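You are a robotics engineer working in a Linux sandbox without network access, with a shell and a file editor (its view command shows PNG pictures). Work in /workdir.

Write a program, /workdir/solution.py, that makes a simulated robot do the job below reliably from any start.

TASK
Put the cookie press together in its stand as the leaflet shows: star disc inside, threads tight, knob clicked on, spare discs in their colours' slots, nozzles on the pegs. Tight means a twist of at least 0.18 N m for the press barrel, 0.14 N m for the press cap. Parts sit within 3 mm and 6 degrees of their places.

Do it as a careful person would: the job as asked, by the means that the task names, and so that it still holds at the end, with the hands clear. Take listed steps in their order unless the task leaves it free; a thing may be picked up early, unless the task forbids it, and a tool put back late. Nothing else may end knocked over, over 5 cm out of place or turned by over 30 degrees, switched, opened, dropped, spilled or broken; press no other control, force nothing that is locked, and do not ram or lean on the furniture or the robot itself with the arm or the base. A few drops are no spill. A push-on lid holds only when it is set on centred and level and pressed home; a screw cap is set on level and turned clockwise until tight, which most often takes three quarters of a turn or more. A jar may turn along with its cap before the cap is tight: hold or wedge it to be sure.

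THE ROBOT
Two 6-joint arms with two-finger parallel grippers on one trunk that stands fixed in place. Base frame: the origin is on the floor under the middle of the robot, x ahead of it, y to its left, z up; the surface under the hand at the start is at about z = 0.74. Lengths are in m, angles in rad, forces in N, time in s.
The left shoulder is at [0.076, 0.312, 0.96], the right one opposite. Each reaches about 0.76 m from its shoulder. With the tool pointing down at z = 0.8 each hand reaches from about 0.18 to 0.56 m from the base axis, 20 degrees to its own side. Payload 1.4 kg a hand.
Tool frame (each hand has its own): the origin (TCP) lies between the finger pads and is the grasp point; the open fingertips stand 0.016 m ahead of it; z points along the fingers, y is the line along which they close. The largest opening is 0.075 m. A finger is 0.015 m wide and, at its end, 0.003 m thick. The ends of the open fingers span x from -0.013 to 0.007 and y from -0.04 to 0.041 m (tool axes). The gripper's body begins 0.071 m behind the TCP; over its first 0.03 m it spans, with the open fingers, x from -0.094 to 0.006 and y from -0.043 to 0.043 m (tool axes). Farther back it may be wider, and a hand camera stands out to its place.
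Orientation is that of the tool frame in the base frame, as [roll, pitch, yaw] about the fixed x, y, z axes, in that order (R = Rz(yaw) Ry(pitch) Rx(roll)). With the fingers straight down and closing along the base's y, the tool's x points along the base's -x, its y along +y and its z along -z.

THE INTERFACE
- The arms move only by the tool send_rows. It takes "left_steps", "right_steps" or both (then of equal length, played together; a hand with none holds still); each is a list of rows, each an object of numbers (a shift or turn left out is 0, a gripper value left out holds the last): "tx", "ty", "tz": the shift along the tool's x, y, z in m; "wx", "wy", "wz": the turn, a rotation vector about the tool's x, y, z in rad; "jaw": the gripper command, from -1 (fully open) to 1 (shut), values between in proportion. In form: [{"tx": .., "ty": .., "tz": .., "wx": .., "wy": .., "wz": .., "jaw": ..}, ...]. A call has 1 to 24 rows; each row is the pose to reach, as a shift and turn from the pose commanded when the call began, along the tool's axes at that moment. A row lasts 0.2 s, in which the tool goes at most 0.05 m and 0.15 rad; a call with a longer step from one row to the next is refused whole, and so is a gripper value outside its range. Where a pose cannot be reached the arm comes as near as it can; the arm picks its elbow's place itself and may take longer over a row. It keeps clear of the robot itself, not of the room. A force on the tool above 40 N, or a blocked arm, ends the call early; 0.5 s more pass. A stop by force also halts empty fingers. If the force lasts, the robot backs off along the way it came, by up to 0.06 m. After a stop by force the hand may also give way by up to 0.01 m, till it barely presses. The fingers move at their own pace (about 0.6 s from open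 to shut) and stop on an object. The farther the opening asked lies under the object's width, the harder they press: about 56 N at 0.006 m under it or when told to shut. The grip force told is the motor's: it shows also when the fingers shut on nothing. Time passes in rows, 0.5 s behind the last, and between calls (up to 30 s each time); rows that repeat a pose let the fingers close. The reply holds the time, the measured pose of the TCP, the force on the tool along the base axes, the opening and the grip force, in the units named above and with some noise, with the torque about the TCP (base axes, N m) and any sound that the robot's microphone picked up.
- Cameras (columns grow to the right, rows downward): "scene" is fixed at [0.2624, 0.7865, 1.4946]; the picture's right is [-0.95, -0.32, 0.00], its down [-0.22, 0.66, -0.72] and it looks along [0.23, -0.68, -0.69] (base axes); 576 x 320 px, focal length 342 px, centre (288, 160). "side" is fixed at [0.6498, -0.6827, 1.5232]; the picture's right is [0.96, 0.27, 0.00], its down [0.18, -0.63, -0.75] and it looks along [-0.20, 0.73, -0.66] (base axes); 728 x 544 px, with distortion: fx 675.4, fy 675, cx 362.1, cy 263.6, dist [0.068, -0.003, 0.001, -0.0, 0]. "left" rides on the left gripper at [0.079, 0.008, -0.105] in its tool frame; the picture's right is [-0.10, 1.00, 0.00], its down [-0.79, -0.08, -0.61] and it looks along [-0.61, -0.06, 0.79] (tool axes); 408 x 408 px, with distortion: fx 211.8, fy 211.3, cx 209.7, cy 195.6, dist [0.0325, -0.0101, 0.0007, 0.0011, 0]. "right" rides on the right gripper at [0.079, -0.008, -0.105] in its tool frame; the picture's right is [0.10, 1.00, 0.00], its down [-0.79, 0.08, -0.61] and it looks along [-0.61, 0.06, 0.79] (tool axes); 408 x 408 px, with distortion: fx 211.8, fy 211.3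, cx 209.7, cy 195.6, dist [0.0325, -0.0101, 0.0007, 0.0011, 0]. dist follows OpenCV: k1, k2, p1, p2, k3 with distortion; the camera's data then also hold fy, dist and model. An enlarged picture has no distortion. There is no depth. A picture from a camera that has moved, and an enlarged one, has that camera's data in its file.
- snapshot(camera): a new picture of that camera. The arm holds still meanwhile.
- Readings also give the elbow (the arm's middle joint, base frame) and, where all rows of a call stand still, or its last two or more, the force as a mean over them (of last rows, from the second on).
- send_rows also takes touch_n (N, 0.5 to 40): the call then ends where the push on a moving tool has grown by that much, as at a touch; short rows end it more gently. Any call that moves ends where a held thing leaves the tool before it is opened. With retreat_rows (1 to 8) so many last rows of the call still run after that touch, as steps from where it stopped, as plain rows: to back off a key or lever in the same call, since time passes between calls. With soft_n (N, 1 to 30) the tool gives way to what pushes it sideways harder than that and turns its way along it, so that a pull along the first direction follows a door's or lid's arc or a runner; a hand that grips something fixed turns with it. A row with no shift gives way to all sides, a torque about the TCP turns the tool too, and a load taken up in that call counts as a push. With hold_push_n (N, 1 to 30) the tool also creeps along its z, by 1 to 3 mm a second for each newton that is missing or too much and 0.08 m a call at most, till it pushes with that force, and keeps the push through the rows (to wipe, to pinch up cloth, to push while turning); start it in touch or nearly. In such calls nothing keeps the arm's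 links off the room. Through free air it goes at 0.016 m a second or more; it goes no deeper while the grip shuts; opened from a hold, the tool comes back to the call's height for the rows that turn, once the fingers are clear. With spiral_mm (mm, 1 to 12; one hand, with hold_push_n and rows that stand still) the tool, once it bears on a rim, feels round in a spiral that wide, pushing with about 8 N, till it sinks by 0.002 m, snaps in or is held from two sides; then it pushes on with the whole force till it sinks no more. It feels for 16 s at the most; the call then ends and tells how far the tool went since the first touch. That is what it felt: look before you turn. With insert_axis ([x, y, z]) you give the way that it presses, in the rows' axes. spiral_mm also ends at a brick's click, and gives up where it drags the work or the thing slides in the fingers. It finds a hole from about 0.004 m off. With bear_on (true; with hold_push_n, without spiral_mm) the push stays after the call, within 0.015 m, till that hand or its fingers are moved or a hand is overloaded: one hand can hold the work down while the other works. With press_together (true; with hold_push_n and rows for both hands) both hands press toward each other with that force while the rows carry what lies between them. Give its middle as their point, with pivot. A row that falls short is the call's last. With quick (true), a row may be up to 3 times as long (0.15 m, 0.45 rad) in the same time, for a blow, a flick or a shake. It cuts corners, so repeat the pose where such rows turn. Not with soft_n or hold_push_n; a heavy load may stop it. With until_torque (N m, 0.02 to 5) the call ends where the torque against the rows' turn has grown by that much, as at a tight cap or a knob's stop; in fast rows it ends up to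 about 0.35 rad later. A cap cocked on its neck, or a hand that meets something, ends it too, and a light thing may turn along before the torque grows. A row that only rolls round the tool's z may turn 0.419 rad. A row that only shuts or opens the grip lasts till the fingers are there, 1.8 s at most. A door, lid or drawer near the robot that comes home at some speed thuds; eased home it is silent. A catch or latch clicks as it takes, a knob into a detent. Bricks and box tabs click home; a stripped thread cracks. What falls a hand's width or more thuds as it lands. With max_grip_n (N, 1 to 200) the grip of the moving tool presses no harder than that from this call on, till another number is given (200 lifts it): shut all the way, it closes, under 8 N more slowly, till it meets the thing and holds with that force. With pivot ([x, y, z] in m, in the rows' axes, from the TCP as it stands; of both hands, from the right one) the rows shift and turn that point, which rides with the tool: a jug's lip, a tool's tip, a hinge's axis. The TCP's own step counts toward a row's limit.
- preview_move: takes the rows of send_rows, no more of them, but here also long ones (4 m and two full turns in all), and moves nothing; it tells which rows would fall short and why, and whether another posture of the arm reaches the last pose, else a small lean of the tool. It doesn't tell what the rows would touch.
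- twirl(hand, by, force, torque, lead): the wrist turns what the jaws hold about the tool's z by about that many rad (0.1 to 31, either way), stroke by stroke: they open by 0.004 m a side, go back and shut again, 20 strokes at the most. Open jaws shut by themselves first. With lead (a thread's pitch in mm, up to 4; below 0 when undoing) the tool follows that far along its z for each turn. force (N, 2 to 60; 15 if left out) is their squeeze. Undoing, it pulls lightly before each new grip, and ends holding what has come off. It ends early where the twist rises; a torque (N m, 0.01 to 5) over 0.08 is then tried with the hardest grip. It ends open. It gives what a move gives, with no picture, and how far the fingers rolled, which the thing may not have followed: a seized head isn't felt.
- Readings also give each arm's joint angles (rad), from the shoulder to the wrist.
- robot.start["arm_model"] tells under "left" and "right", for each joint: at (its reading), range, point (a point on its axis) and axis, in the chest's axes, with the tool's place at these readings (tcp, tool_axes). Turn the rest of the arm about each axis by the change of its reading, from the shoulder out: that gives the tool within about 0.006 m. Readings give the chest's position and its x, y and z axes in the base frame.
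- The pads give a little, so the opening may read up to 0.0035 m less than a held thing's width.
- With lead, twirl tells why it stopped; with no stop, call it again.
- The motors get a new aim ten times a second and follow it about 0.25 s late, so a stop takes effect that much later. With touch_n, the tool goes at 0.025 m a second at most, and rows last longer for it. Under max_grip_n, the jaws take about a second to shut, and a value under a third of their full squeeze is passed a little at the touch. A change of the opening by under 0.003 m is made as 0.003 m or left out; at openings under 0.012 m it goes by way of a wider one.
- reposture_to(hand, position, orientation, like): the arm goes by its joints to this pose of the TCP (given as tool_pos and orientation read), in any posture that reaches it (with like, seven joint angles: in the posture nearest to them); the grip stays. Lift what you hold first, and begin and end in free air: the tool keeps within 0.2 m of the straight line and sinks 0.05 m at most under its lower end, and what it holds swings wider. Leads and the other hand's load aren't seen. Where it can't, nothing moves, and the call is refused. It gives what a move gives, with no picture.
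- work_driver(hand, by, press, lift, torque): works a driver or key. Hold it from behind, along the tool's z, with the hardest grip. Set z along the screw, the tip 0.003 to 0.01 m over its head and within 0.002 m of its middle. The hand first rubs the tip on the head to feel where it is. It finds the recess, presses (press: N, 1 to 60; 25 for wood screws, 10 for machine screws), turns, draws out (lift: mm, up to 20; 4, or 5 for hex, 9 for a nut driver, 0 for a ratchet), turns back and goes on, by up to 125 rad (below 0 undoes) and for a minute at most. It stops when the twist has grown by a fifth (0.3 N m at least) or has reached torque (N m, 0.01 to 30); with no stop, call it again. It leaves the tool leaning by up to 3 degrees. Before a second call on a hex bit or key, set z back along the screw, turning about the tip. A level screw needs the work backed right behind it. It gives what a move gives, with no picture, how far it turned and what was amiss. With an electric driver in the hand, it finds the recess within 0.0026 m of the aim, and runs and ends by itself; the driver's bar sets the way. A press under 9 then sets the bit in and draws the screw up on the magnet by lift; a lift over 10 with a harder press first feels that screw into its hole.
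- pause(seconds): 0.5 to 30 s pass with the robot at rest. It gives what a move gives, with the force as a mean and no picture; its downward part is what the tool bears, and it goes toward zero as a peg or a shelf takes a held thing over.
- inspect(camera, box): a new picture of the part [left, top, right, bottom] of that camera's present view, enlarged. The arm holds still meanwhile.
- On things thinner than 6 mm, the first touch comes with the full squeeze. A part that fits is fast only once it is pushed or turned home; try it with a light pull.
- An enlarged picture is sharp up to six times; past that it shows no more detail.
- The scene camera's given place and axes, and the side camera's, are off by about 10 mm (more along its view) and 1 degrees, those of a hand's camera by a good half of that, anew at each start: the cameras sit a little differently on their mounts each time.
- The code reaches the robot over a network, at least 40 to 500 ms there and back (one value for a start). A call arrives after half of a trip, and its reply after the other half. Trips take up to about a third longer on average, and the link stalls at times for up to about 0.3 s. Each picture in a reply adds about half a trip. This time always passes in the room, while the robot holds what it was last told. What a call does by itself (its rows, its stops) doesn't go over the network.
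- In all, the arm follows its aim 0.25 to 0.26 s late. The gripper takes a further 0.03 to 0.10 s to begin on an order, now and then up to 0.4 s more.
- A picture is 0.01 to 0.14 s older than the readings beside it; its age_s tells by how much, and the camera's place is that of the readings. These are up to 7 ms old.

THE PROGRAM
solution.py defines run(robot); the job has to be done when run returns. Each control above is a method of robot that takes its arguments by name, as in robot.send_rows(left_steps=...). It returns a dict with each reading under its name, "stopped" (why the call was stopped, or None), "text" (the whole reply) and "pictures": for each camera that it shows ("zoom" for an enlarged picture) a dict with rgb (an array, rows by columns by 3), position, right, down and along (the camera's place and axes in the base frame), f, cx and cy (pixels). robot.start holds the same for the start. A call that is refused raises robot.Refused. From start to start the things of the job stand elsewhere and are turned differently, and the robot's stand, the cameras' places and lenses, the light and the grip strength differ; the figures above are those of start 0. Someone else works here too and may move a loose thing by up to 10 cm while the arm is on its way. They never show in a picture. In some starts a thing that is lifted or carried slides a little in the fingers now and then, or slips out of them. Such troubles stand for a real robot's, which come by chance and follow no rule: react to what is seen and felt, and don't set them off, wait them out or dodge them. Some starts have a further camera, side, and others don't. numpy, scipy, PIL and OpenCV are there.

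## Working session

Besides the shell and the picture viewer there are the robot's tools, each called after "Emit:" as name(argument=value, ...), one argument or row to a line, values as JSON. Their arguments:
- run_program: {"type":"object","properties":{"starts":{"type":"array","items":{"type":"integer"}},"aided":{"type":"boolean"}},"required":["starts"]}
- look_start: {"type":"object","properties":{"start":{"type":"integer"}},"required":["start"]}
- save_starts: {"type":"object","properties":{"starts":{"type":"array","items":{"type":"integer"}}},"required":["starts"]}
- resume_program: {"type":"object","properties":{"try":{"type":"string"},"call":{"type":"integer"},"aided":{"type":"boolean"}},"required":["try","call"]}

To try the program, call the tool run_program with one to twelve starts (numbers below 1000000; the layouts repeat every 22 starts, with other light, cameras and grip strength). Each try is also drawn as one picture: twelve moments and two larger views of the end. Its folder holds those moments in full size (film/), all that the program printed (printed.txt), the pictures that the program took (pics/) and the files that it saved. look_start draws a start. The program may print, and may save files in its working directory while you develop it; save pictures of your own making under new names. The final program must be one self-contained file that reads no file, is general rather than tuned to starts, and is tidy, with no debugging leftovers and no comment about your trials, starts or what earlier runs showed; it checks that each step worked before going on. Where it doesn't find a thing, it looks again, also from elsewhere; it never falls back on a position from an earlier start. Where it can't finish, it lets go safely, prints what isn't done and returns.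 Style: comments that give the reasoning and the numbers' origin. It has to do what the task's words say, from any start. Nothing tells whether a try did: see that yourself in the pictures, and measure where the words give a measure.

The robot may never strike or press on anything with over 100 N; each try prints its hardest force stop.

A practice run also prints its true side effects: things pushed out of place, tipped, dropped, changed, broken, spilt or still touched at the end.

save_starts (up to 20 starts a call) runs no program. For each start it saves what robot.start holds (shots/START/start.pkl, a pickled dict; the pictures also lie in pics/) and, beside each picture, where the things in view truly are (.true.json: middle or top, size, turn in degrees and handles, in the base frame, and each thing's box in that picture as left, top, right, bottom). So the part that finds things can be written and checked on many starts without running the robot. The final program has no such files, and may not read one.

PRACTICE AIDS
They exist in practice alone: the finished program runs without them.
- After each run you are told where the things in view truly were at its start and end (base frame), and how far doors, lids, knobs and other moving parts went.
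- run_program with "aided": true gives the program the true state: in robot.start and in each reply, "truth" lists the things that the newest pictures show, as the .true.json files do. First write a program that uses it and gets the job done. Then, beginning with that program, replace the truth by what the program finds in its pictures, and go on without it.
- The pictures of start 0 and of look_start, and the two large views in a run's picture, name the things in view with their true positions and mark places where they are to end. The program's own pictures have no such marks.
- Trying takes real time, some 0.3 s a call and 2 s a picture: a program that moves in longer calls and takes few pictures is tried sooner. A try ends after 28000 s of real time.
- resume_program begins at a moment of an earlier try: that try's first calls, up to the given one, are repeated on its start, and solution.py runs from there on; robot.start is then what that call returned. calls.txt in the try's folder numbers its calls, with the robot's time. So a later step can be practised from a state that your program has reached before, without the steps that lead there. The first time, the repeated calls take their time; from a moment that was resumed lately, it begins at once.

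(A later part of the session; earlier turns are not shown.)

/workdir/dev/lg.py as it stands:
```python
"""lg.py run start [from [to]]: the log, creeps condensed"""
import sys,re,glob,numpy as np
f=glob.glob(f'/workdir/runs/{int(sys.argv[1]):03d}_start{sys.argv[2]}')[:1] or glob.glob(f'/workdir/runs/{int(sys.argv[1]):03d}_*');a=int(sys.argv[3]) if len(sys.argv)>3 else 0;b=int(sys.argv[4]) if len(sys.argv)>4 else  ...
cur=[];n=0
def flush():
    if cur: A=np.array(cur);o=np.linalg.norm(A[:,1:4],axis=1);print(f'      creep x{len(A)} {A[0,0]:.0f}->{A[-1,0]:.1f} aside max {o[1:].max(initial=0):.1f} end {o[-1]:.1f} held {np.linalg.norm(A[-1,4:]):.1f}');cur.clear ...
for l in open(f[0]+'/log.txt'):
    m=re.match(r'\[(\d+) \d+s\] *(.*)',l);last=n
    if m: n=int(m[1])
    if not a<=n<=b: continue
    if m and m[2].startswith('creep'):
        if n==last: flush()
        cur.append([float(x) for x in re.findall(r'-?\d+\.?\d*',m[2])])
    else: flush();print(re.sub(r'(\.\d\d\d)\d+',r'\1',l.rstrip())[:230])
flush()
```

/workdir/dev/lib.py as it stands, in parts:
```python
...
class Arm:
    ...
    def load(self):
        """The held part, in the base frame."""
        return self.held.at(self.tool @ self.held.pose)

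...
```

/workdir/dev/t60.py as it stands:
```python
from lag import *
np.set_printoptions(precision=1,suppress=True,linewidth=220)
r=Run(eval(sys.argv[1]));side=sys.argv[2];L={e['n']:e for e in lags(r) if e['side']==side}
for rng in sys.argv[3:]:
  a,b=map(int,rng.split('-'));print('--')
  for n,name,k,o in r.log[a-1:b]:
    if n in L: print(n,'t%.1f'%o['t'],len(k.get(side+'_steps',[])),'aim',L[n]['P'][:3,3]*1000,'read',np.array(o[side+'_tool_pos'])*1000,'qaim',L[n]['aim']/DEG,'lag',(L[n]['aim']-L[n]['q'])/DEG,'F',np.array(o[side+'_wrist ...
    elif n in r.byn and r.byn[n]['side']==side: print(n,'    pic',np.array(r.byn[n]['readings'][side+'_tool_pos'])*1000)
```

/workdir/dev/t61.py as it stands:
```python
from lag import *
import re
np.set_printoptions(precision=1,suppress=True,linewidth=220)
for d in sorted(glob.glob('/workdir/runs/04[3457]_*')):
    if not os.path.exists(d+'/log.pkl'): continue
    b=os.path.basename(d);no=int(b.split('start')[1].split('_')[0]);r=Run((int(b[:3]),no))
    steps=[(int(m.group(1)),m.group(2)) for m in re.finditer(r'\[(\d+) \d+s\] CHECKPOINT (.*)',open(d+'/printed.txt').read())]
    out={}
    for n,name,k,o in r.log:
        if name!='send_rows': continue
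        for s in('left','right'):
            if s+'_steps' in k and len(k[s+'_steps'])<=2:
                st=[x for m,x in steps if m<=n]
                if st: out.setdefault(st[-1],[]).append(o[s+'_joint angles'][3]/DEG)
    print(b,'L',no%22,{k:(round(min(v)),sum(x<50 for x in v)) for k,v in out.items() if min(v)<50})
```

```bash
cd /workdir && python3 dev/lg.py 47 143 600 720 | cut -c1-200 | grep -v "found \|arrow \|stops so far: [0-9]*$" | head -70; cd dev; OPENBLAS_NUM_THREADS=1 python3 t60.py "(47,143)" right 640-690
```

```text
      creep x4 5->0.5 aside max 1.2 end 0.3 held 0.0
[604 860s]   push 0 0.303 [-0.5 -0.4 0.3] [-0.1 -0.3] [-0.1 0.5 -0.2] [ 3.6 -1.2 3.9]
[605 861s]   push 0 0.187 [-0.4 -0.5 0.2] [-0.1 -0.3] [-0.1 0.5 -0.2] [ 4.7 -2. 4.1]
[606 863s]   push 2 0.423 [-1.1 -0.6 -0.4] [-0.1 -0.3] [-0.1 0.2 -0.2] [-2. 2.1 6. ]
[611 869s] spot stand 1 0.859 129 [ 1.5 0.9 1.9 -0.1 0. 0.3]
[612 869s] spot stand 1 0.625 126 [-1.8 2.7 1.7 -0.2 0.1 0.2]
[614 869s] spot ring 2 0.835 197 [-0. 0.1 -0.7 0.3 0.2 0.5]
[614 869s] INSERTED ring [-0.9 -0.4 -0.1 0.1 0.4 0.4] ring [0.496, 0.074, 0.768] y83 t0 | stand [0.497, 0.075, 0.756] y142 t0
[615 873s] CHECKPOINT star disc
[615 873s] plan star disc 2 R47/22 (0.49,0.08,t0)
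[618 879s] spot star disc 1 0.937 69 [ 0.3 0.4 0.5 -0.5 -0.6 0.1]
      creep x4 12->-0.3 aside max 3.4 end 0.5 held 0.0
[622 883s] spot star disc 1 0.932 69 [-0. -0.7 -0.8 0. 0.1 -0. ]
      creep x8 25->0.9 aside max 1.2 end 0.5 held 0.0
[631 895s] gripped 0.045 0.047 17.8
[633 897s] spot star disc 1 0.883 67 [-1. 0.1 -0.7 -0.5 -0.1 0.1]
[633 897s] plan star disc 1 (0.49,0.08,t0)
[637 909s] spot stand 1 0.879 154 [-0.4 -2.3 1. -0.1 0.2 -0.1]
[638 909s] spot stand 1 0.816 131 [-1. 2. 0.7 -0.1 0.1 0.2]
[640 909s] spot ring 2 0.824 186 [-0.8 -0.3 -0. 0.1 0.4 0.4]
[642 909s] spot star disc 2 0.836 115 [-0.5 -0.8 0.4 0.5 0.3 0. ]
[642 909s] askew [ -3.7 -0.6 -19.3 -0.8 0.1 -0. ] [-0.6 -0.3 -0. ] star disc [0.5, 0.075, 0.806] y131 t1
      creep x4 16->5.8 aside max 7.5 end 7.5 held 6.3
[646 916s] spot stand 1 0.774 131 [-1.4 2.8 0.4 -0.1 0.1 0.3]
[648 916s] spot star disc 2 0.833 115 [-0.1 -0.1 0.1 -0. 0.1 -0. ]
[648 916s] askew [-6.2 -3.9 -9.2 -0.8 0. -0. ] [-0.6 -0.3 -0. ] star disc [0.502, 0.078, 0.796] y131 t1
      creep x5 6->4.9 aside max 8.9 end 8.9 held 6.9
[653 923s] spot stand 1 0.799 126 [-1.4 2.6 0.4 -0.2 0.1 0.3]
[655 923s] spot star disc 2 0.829 115 [-0.1 -0. 0. -0.1 -0.3 -0. ]
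[655 923s] askew [-6.9 -5.7 -8. -1.1 0.5 -0. ] [-0.6 -0.3 -0. ] star disc [0.503, 0.08, 0.795] y131 t2
      creep x4 5->-1.3 aside max 7.0 end 5.2 held 7.6
[659 928s] spot stand 1 0.797 129 [ 0.2 2.4 1.6 -0.1 0.1 0.2]
[661 928s] spot star disc 2 0.858 112 [ 0.1 0.2 -0.2 0. -0.1 -0. ]
[661 928s] askew [-3. -3.2 -0.3 -0.4 -0.1 -0. ] [-0.6 -0.3 -0. ] star disc [0.499, 0.078, 0.787] y131 t1
      creep x2 -3->1.6 aside max 10.9 end 10.9 held 12.1
[663 931s] spot stand 1 0.803 126 [-0.9 2.6 0.3 -0.1 0.1 0.2]
[665 931s] spot star disc 2 0.825 113 [-0. -0.1 0.1 -0. -0. 0. ]
[665 931s] askew [-8.4 -7.7 -6. -1.2 0.8 -0. ] [-0.6 -0.3 -0. ] star disc [0.505, 0.082, 0.793] y131 t2
      creep x1 3->3.0 aside max 0.0 end 11.4 held 12.6
[666 931s] spot stand 1 0.795 126 [-0.9 2.6 0.3 -0.1 0.1 0.2]
[668 931s] spot star disc 2 0.820 114 [ 0. 0. 0. -0. 0.1 -0. ]
[668 931s] askew [-8.4 -7.8 -6. -1.1 0.7 -0. ] [-0.6 -0.3 -0. ] star disc [0.505, 0.082, 0.793] y131 t2
      creep x1 3->3.0 aside max 0.0 end 11.5 held 12.5
[669 931s] spot stand 1 0.801 127 [-0.9 2.5 0.4 -0.1 0.1 0.2]
[671 931s] spot star disc 2 0.848 114 [ 0.3 0. 0.1 -0. 0.8 0.1]
[671 931s] askew [-8.6 -7.8 -6. -1.1 -0.1 -0. ] [-0.6 -0.3 -0. ] star disc [0.505, 0.082, 0.793] y131 t2
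      creep x1 3->3.0 aside max 0.0 end 11.6 held 12.6
[672 931s] spot stand 1 0.808 127 [-0.8 2.5 0.4 -0.1 0.1 0.2]
[674 931s] spot star disc 2 0.814 114 [ 0. -0. -0.1 0. -0.3 -0. ]
[674 931s] askew [-8.6 -7.8 -5.9 -1.1 0.2 -0. ] [-0.6 -0.3 -0. ] star disc [0.505, 0.082, 0.793] y131 t2
      creep x1 3->2.9 aside max 0.0 end 11.7 held 12.7
[674 931s] SETBACK star disc the star disc is not over its seat [<FrameSummary file solution.py, line 2465 in run>, <FrameSummary file solution.py, line 2407 in fit>, <FrameSummary file solution.py, l
[715 992s] CHECKPOINT star disc
[715 992s] plan star disc 1 (0.49,0.08,t0)
[720 1007s] spot stand 1 0.827 161 [-1.4 -1.2 2.1 -0. 0.1 -0.1]
--
640     pic [497.5  85.3 821.8]
642     pic [497.5  85.3 821.8]
643 t914.2 2 aim [494.9  85.  807.7] read [499.4  88.5 814.2] qaim [41.5 68.8 37.6 48.3 89.7 -1.2] lag [ 0.1 -0.8  2.8 -1.   0.2  0.2] F [-4.  -4.3 -0.4]
644 t915.2 1 aim [493.4  84.5 805.9] read [495.6  85.5 804.1] qaim [41.6 68.1 39.4 47.2 89.7 -1.2] lag [ 0.1 -1.8  3.1 -1.6  0.2  0.2] F [2.1 2.5 0.4]
645 t916.5 1 aim [495.1  86.5 803.7] read [499.6  89.6 811.5] qaim [41.6 69.5 37.  48.1 89.7 -1.1] lag [ 0.1 -0.8  3.1 -1.4  0.3  0.2] F [-6.3 -7.3 -0.8]
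646     pic [499.6  89.6 811.5]
648     pic [499.6  89.6 811.5]
649 t919.4 1 aim [493.6  86.2 802.7] read [496.4  87.6 803.1] qaim [41.7 68.8 38.7 47.2 89.8 -1. ] lag [ 0.1 -1.7  3.5 -1.8  0.3  0.3] F [ 4.   2.  -0.1]
650 t920.5 1 aim [495.1  88.  800.8] read [497.6  89.  805.4] qaim [41.7 70.2 36.5 48.1 89.8 -1. ] lag [ 0.2 -0.5  2.  -1.1  0.3  0.3] F [-2.8 -3.  -0.3]
651 t921.6 1 aim [492.6  86.1 806.5] read [496.6  87.8 803. ] qaim [41.8 68.3 38.8 47.6 89.8 -1. ] lag [ 0.2 -2.   3.2 -1.1  0.3  0.3] F [1.9 1.3 0.1]
652 t922.7 1 aim [494.2  88.  800.9] read [500.3  91.4 810.3] qaim [41.8 69.8 37.3 47.7 89.8 -1. ] lag [ 0.2 -0.7  3.2 -1.2  0.3  0.4] F [-4.6 -4.7 -0.6]
653     pic [500.3  91.4 810.3]
655     pic [500.3  91.4 810.3]
656 t925.6 1 aim [492.7  86.9 802.7] read [497.2  89.3 803.1] qaim [41.8 68.7 38.9 47.1 89.8 -0.9] lag [ 0.2 -1.9  3.7 -1.4  0.2  0.3] F [4.  2.9 1.3]
657 t926.9 1 aim [496.   87.5 798.5] read [498.8  90.4 805.5] qaim [41.6 70.4 36.5 47.8 89.8 -1.1] lag [ 0.  -0.5  2.4 -1.2  0.2  0.1] F [-6.3 -6.4  0.7]
658 t928.0 1 aim [493.4  85.5 804.1] read [498.1  88.5 803.8] qaim [41.7 68.5 39.1 47.2 89.8 -1.1] lag [ 0.2 -1.8  3.3 -1.   0.3  0.1] F [ 7.1  6.1 -0.4]
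659     pic [498.1  88.5 803.8]
661     pic [498.1  88.5 803.8]
662 t931.0 1 aim [496.5  87.4 798.3] read [502.2  93.2 808.4] qaim [41.6 70.6 36.2 48.  89.7 -1.1] lag [-0.  -1.   4.  -1.4  0.1  0.1] F [-5.1 -4.9  0.6]
663     pic [502.2  93.2 808.4]
665     pic [502.2  93.2 808.4]
666     pic [502.2  93.2 808.4]
668     pic [502.2  93.2 808.4]
669     pic [502.2  93.2 808.4]
671     pic [502.2  93.2 808.4]
672     pic [502.2  93.2 808.4]
674     pic [502.2  93.2 808.4]
675 t940.8 6 aim [497.5  88.  829. ] read [500.7  91.4 833.8] qaim [41.6 71.9 26.7 56.2 89.7 -1.2] lag [ 0.  -2.7  6.3 -2.9  0.2  0. ] F [-2.9 -3.   0.2]
677 t949.8 24 aim [ 471.6 -309.9 1028.2] read [ 476.9 -308.8 1024.9] qaim [ -2.9  23.1  65.5  71.3  80.3 -23.2] lag [-0.2 -1.1  0.9  0.3 -0.  -0.3] F [ 0.  -0.2 -1. ]
678 t953.1 12 aim [ 301.2 -413.2 1071.5] read [ 307.  -412.9 1069.8] qaim [-29.1  -5.6  88.4  80.3  74.8 -36.2] lag [-0.5 -0.6  0.   1.   0.1 -0.5] F [1.2 0.  1.7]
```

```bash
cd /workdir/dev && cat lg.py | head -30; ls ../runs/047_start143; grep -a -m3 CHECKPOINT ../runs/047_start143/*.txt | cut -c1-150
```

```text
"""lg.py run start [from [to]]: the log, creeps condensed"""
import sys,re,glob,numpy as np
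f=glob.glob(f'/workdir/runs/{int(sys.argv[1]):03d}_start{sys.argv[2]}')[:1] or glob.glob(f'/workdir/runs/{int(sys.argv[1]):03d}_*');a=int(sys.argv[3]) if len(sys.argv)>3 else 0;b=int(sys.argv[4]) if len(sys.argv)>4 else 1e9
cur=[];n=0
def flush():
    if cur: A=np.array(cur);o=np.linalg.norm(A[:,1:4],axis=1);print(f'      creep x{len(A)} {A[0,0]:.0f}->{A[-1,0]:.1f} aside max {o[1:].max(initial=0):.1f} end {o[-1]:.1f} held {np.linalg.norm(A[-1,4:]):.1f}');cur.clear()
for l in open(f[0]+'/log.txt'):
    m=re.match(r'\[(\d+) \d+s\] *(.*)',l);last=n
    if m: n=int(m[1])
    if not a<=n<=b: continue
    if m and m[2].startswith('creep'):
        if n==last: flush()
        cur.append([float(x) for x in re.findall(r'-?\d+\.?\d*',m[2])])
    else: flush();print(re.sub(r'(\.\d\d\d)\d+',r'\1',l.rstrip())[:230])
flush()
calls.txt
film
film.png
log.pkl
log.txt
pics
printed.txt
solution.py
../runs/047_start143/log.txt:[109 222s] CHECKPOINT red disc
../runs/047_start143/log.txt:[163 289s] CHECKPOINT blue disc
../runs/047_start143/log.txt:[241 400s] CHECKPOINT green disc
```

```bash
cd /workdir/dev && sed -i "s#/printed.txt#/log.txt#" t61.py && OPENBLAS_NUM_THREADS=1 python3 t61.py
```

```text
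043_start110 L 0 {'red disc': (43, 21), 'barrel': (45, 12), 'plunger': (45, 7), 'knob': (47, 6)}
043_start111 L 1 {'green disc': (41, 13), 'third nozzle': (42, 7), 'ring': (50, 1), 'star disc': (50, 1), 'barrel': (45, 68), 'plunger': (48, 5)}
043_start112 L 2 {'blue disc': (47, 11), 'barrel': (47, 9)}
043_start113 L 3 {'red disc': (30, 12), 'blue disc': (30, 13), 'third nozzle': (45, 7)}
043_start114 L 4 {}
043_start115 L 5 {'first nozzle': (36, 25), 'second nozzle': (43, 15), 'barrel': (49, 1), 'cap': (42, 26)}
043_start116 L 6 {'red disc': (46, 6), 'green disc': (41, 50), 'first nozzle': (38, 21), 'second nozzle': (41, 13), 'star disc': (47, 5), 'barrel': (43, 7)}
043_start117 L 7 {'red disc': (40, 20), 'blue disc': (44, 13), 'green disc': (45, 12), 'barrel': (50, 1), 'cap': (44, 14)}
044_start111 L 1 {'red disc': (45, 20), 'green disc': (41, 12), 'ring': (49, 11), 'barrel': (44, 55), 'plunger': (50, 2)}
044_start118 L 8 {'red disc': (39, 25), 'blue disc': (38, 15), 'green disc': (40, 19), 'first nozzle': (50, 1), 'third nozzle': (44, 9), 'barrel': (45, 37), 'plunger': (48, 6), 'cap': (48, 6)}
044_start119 L 9 {'star disc': (45, 7), 'barrel': (37, 18), 'knob': (48, 12)}
044_start120 L 10 {'blue disc': (44, 13), 'green disc': (46, 16), 'ring': (38, 11), 'star disc': (49, 8), 'cap': (42, 21), 'knob': (50, 1)}
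044_start121 L 11 {'red disc': (47, 14), 'blue disc': (43, 26), 'green disc': (48, 11), 'first nozzle': (47, 6)}
044_start122 L 12 {'red disc': (47, 24), 'blue disc': (41, 15), 'green disc': (47, 29), 'star disc': (40, 9), 'barrel': (45, 46), 'knob': (43, 26)}
044_start123 L 13 {'blue disc': (46, 35), 'green disc': (50, 1), 'third nozzle': (46, 14), 'ring': (48, 7), 'star disc': (49, 5), 'barrel': (38, 45), 'knob': (50, 2)}
044_start124 L 14 {'star disc': (45, 7)}
045_start123 L 13 {'blue disc': (35, 23), 'third nozzle': (46, 15), 'barrel': (39, 13)}
045_start125 L 15 {'second nozzle': (41, 20), 'star disc': (43, 6), 'barrel': (40, 13), 'cap': (47, 6), 'knob': (44, 7)}
045_start126 L 16 {'red disc': (37, 21), 'blue disc': (44, 14), 'ring': (47, 10), 'star disc': (40, 59), 'barrel': (49, 5)}
045_start127 L 17 {'red disc': (45, 26), 'blue disc': (47, 11), 'green disc': (50, 3), 'star disc': (49, 5), 'cap': (49, 3)}
045_start128 L 18 {'blue disc': (49, 2), 'barrel': (49, 3), 'plunger': (48, 4), 'cap': (48, 7)}
045_start129 L 19 {'blue disc': (45, 16), 'first nozzle': (48, 4), 'star disc': (46, 26)}
045_start130 L 20 {'red disc': (36, 21), 'green disc': (45, 12), 'barrel': (46, 17)}
045_start131 L 21 {'barrel': (46, 14)}
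047_start140 L 8 {'red disc': (38, 36), 'blue disc': (43, 19), 'green disc': (36, 25), 'first nozzle': (49, 4), 'second nozzle': (42, 16), 'third nozzle': (47, 8), 'barrel': (46, 33)}
047_start141 L 9 {'red disc': (40, 22), 'green disc': (45, 28), 'star disc': (47, 9)}
047_start142 L 10 {'blue disc': (41, 12), 'green disc': (33, 18), 'ring': (41, 13), 'cap': (42, 16)}
047_start143 L 11 {'red disc': (42, 16), 'blue disc': (38, 28), 'green disc': (43, 13), 'second nozzle': (44, 10), 'third nozzle': (50, 1), 'star disc': (32, 19), 'plunger': (49, 4), 'knob': (41, 15)}
047_start144 L 12 {'red disc': (45, 20), 'blue disc': (31, 22), 'star disc': (46, 6), 'barrel': (46, 56)}
047_start145 L 13 {'blue disc': (36, 29), 'green disc': (50, 2), 'third nozzle': (47, 16), 'barrel': (43, 13)}
047_start146 L 14 {'green disc': (47, 25), 'star disc': (44, 9)}
047_start147 L 15 {'blue disc': (49, 3), 'second nozzle': (49, 3), 'star disc': (46, 13), 'barrel': (41, 13), 'cap': (47, 7), 'knob': (43, 8)}
```

```bash
cd /workdir/dev; OPENBLAS_NUM_THREADS=1 python3 t60.py "(47,143)" right 596-643; python3 - <<'E'
import pickle
L=pickle.load(open('../runs/047_start143/log.pkl','rb'))['log']
print([n for n,name,k,o in L if name=='reposture_to' and k['hand']=='right'])
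print([n for n,name,k,o in L if name=='reposture_to' and k['hand']=='left'])
for n,name,k,o in L[604:643]:
    if name!='inspect': print(n,name,o['text'][:160].replace('\n',' | '))
E
```

```text
--
599     pic [466.1 -43.6 841.6]
612     pic [465.6 -43.5 841.1]
614     pic [465.6 -43.5 841.1]
617 t879.3 9 aim [ 468.8 -275.6  810.4] read [ 472.  -271.   805.9] qaim [  3.2  28.3 110.5  17.3  86.3 -12.2] lag [-0.3 -1.3  0.8  0.3  0.6 -0.5] F [ 4.4 -0.3 -2. ]
618     pic [ 472.  -271.   805.9]
619 t881.2 2 aim [ 470.3 -276.1  798.7] read [ 476.1 -271.5  804.7] qaim [  3.1  30.  110.9  15.2  86.2 -12.3] lag [-0.3  0.3  0.9 -0.2  0.6 -0.6] F [-2.   0.3  1.4]
620 t882.3 1 aim [ 469.5 -276.4  793.3] read [ 474.2 -271.6  798.2] qaim [  3.1  30.6 111.5  14.   86.2 -12.4] lag [-0.3  0.2  0.9 -0.4  0.6 -0.7] F [ 0.5 -0.4  0.5]
621 t883.4 1 aim [ 474.2 -276.3  793.5] read [ 476.2 -271.9  794.5] qaim [  3.1  31.4 110.1  14.6  86.2 -12.4] lag [-0.3 -0.   0.2  0.2  0.6 -0.6] F [-2.7  0.1  0.2]
622     pic [ 476.2 -271.9  794.5]
623 t885.0 1 aim [ 476.7 -274.8  790. ] read [ 478.2 -271.1  791.2] qaim [  3.3  32.3 109.6  14.2  86.3 -12.2] lag [-0.2 -0.1  0.3 -0.1  0.6 -0.4] F [-2.6 -0.5  0.4]
624 t886.1 1 aim [ 478.7 -275.9  786.3] read [ 479.6 -271.6  787.1] qaim [  3.1  33.1 109.2  13.8  86.2 -12.4] lag [-0.3 -0.1  0.3 -0.3  0.6 -0.5] F [-4.5  0.3  0.4]
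625 t887.2 1 aim [ 480.1 -274.4  782.6] read [ 481.4 -270.7  784.6] qaim [  3.3  33.9 109.   13.3  86.3 -12.2] lag [-0.2  0.1  0.5 -0.4  0.6 -0.4] F [-1.3 -0.2  0.6]
626 t888.3 1 aim [ 481.3 -275.6  778.8] read [ 482.  -270.9  779.9] qaim [  3.1  34.6 108.8  12.7  86.2 -12.3] lag [-0.4 -0.   0.3 -0.3  0.5 -0.5] F [-1.6  0.5  0.8]
627 t889.4 1 aim [ 482.6 -274.2  775.1] read [ 483.3 -270.5  776.8] qaim [  3.3  35.4 108.6  12.2  86.3 -12.2] lag [-0.2  0.1  0.3 -0.4  0.6 -0.3] F [-3.2 -0.4  1.5]
628 t890.5 1 aim [ 483.8 -273.9  772.2] read [ 484.8 -270.   774.2] qaim [  3.3  36.  108.4  11.8  86.3 -12.1] lag [-0.2  0.1  0.5 -0.5  0.6 -0.4] F [-2.9 -0.3  1.3]
629 t891.5 1 aim [ 484.8 -273.7  769.4] read [ 485.9 -270.1  772.1] qaim [  3.3  36.5 108.2  11.4  86.3 -12.1] lag [-0.2  0.1  0.6 -0.7  0.6 -0.3] F [-1.6 -0.3  0.6]
630 t893.4 1 aim [ 484.8 -273.7  769.4] read [ 487.7 -271.2  772.7] qaim [  3.3  36.5 108.2  11.4  86.3 -12.1] lag [-0.2  0.1  0.6 -0.4  0.3 -0.3] F [-1.4 -0.4  0.7]
631 t894.7 2 aim [ 484.8 -273.7  769.4] read [ 487.8 -271.2  772.7] qaim [  3.3  36.5 108.2  11.4  86.3 -12.1] lag [-0.2  0.1  0.7 -0.4  0.3 -0.3] F [-1.5  0.6  0.2]
632 t896.8 6 aim [ 486.8 -274.9  805.9] read [ 486.6 -272.   797.6] qaim [  3.2  32.  105.6  18.5  86.2 -12.3] lag [-0.2 -1.4  0.3  0.5  0.2 -0.5] F [ 0.   0.3 -1.5]
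633     pic [ 486.6 -272.   797.6]
634 t903.2 24 aim [493.6  81.1 814.1] read [497.1  85.6 821.5] qaim [41.3 66.8 40.  47.9 89.6 -1.4] lag [-0.1 -0.7  2.9 -1.2  0.1 -0. ] F [-5.4 -4.8 -0.7]
635 t905.2 6 aim [493.6  81.1 814.1] read [497.4  85.4 821.8] qaim [41.3 66.8 40.  47.9 89.6 -1.4] lag [-0.  -0.7  2.9 -1.2  0.1 -0. ] F [-3.7 -3.1 -0.2]
638     pic [497.5  85.3 821.8]
640     pic [497.5  85.3 821.8]
642     pic [497.5  85.3 821.8]
643 t914.2 2 aim [494.9  85.  807.7] read [499.4  88.5 814.2] qaim [41.5 68.8 37.6 48.3 89.7 -1.2] lag [ 0.1 -0.8  2.8 -1.   0.2  0.2] F [-4.  -4.3 -0.4]
[5, 154, 232, 308, 949, 1114, 1384, 1697]
[2, 380, 442, 498, 525, 608, 1288, 1298, 1452, 1622, 1630]
605 send_rows t: 861.3 | left_tool_pos: [0.4951, 0.0763, 0.7828] | left_orientation: [-3.105, 0.251, 2.457] | left_wrist_force: [4.7, -2.0, 4.1] | left_torque: [-0.08, 0.16, -0.02] | l
606 send_rows t: 862.6 | left_tool_pos: [0.4944, 0.0761, 0.7821] | left_orientation: [-3.107, 0.257, 2.456] | left_wrist_force: [-2.0, 2.1, 6.0] | left_torque: [-0.14, 0.12, -0.03] | l
607 send_rows t: 864.1 | left_tool_pos: [0.4944, 0.0763, 0.7832] | left_orientation: [-3.107, 0.257, 2.456] | left_wrist_force: [0.0, 0.3, 0.7] | left_torque: [-0.06, 0.04, 0.0] | left
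608 reposture_to t: 865.2 | left_tool_pos: [0.4945, 0.0765, 0.7832] | left_orientation: [-3.105, 0.257, 2.455] | left_wrist_force: [-0.1, -0.4, -0.6] | left_torque: [0.02, 0.01, 0.0] | le
609 send_rows t: 866.5 | left_tool_pos: [0.4926, 0.0739, 0.7838] | left_orientation: [-3.093, 0.258, 2.458] | left_wrist_force: [-0.9, -1.0, -0.4] | left_mean force: [-0.04, -0.12, 0
610 send_rows t: 868.9 | left_tool_pos: [0.4848, 0.0821, 0.8175] | left_orientation: [-3.095, 0.25, 2.457] | left_wrist_force: [5.8, -3.3, -1.2] | left_torque: [-0.03, 0.02, 0.01] | le
615 pause t: 872.8 | left_tool_pos: [0.4847, 0.0822, 0.8173] | left_orientation: [-3.095, 0.25, 2.457] | left_wrist_force: [3.2, -2.3, 0.7] | left_mean force: [2.83, -1.61, -0.68
616 send_rows t: 876.6 | left_tool_pos: [0.3047, 0.4136, 1.0708] | left_orientation: [-3.112, 0.393, 2.982] | left_wrist_force: [0.7, 0.5, 1.0] | left_torque: [0.06, -0.05, 0.02] | lef
617 send_rows t: 879.3 | left_tool_pos: [0.3046, 0.4136, 1.0707] | left_orientation: [-3.112, 0.393, 2.984] | left_wrist_force: [1.0, 0.4, 0.4] | left_torque: [0.06, -0.01, 0.02] | lef
619 send_rows t: 881.2 | left_tool_pos: [0.3045, 0.4137, 1.0707] | left_orientation: [-3.112, 0.393, 2.984] | left_wrist_force: [2.1, 0.7, 1.1] | left_torque: [0.01, 0.01, 0.01] | left
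620 send_rows t: 882.3 | left_tool_pos: [0.3045, 0.4137, 1.0707] | left_orientation: [-3.112, 0.393, 2.984] | left_wrist_force: [1.1, 0.2, 1.6] | left_torque: [0.05, 0.01, 0.03] | left
621 send_rows t: 883.4 | left_tool_pos: [0.3045, 0.4137, 1.0707] | left_orientation: [-3.112, 0.393, 2.984] | left_wrist_force: [1.8, 0.3, 0.5] | left_torque: [0.04, -0.04, 0.02] | lef
623 send_rows t: 885.0 | left_tool_pos: [0.3044, 0.4137, 1.0707] | left_orientation: [-3.112, 0.393, 2.984] | left_wrist_force: [1.5, 0.2, 0.6] | left_torque: [0.01, -0.02, 0.02] | lef
624 send_rows t: 886.1 | left_tool_pos: [0.3044, 0.4137, 1.0707] | left_orientation: [-3.112, 0.393, 2.984] | left_wrist_force: [0.4, -0.1, 0.1] | left_torque: [0.01, 0.01, 0.05] | lef
625 send_rows t: 887.2 | left_tool_pos: [0.3044, 0.4137, 1.0707] | left_orientation: [-3.112, 0.393, 2.984] | left_wrist_force: [2.0, 0.6, 1.4] | left_torque: [0.04, 0.02, 0.03] | left
626 send_rows t: 888.3 | left_tool_pos: [0.3043, 0.4137, 1.0707] | left_orientation: [-3.112, 0.393, 2.984] | left_wrist_force: [1.7, 0.0, 1.6] | left_torque: [0.0, -0.03, 0.04] | left
627 send_rows t: 889.4 | left_tool_pos: [0.3043, 0.4137, 1.0706] | left_orientation: [-3.112, 0.393, 2.984] | left_wrist_force: [1.9, 0.2, 1.1] | left_torque: [0.03, 0.0, 0.02] | left_
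628 send_rows t: 890.5 | left_tool_pos: [0.3043, 0.4137, 1.0706] | left_orientation: [-3.112, 0.393, 2.984] | left_wrist_force: [0.7, -0.4, 1.4] | left_torque: [0.05, 0.03, 0.04] | lef
629 send_rows t: 891.5 | left_tool_pos: [0.3042, 0.4137, 1.0706] | left_orientation: [-3.112, 0.393, 2.984] | left_wrist_force: [0.5, 0.3, 0.4] | left_torque: [0.0, 0.0, -0.01] | left_
630 send_rows t: 893.4 | left_tool_pos: [0.3042, 0.4137, 1.0706] | left_orientation: [-3.112, 0.393, 2.984] | left_wrist_force: [0.8, 0.1, 0.9] | left_mean force: [1.26, 0.2, 0.58] | l
631 send_rows t: 894.7 | left_tool_pos: [0.3042, 0.4137, 1.0706] | left_orientation: [-3.112, 0.393, 2.984] | left_wrist_force: [0.8, 0.3, 0.9] | left_mean force: [1.27, 0.05, 0.49] | 
632 send_rows t: 896.8 | left_tool_pos: [0.3041, 0.4136, 1.0705] | left_orientation: [-3.112, 0.393, 2.984] | left_wrist_force: [1.2, 0.0, -0.2] | left_torque: [0.01, -0.01, 0.04] | le
634 send_rows t: 903.2 | left_tool_pos: [0.304, 0.4136, 1.0705] | left_orientation: [-3.112, 0.393, 2.984] | left_wrist_force: [0.6, -0.3, 1.0] | left_torque: [0.05, -0.01, 0.06] | lef
635 send_rows t: 905.2 | left_tool_pos: [0.3039, 0.4136, 1.0705] | left_orientation: [-3.112, 0.393, 2.984] | left_wrist_force: [0.2, 0.1, 0.3] | left_mean force: [1.2, -0.05, 0.8] | l
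636 send_rows t: 909.2 | left_tool_pos: [0.4438, 0.1698, 0.8712] | left_orientation: [-2.049, 0.255, -2.775] | left_wrist_force: [-1.2, -0.4, 2.1] | left_torque: [0.03, 0.06, 0.01] | l
643 send_rows t: 914.2 | left_tool_pos: [0.4435, 0.1695, 0.871] | left_orientation: [-2.049, 0.255, -2.777] | left_wrist_force: [-1.1, 0.3, 0.6] | left_torque: [0.05, 0.04, -0.01] | le
```

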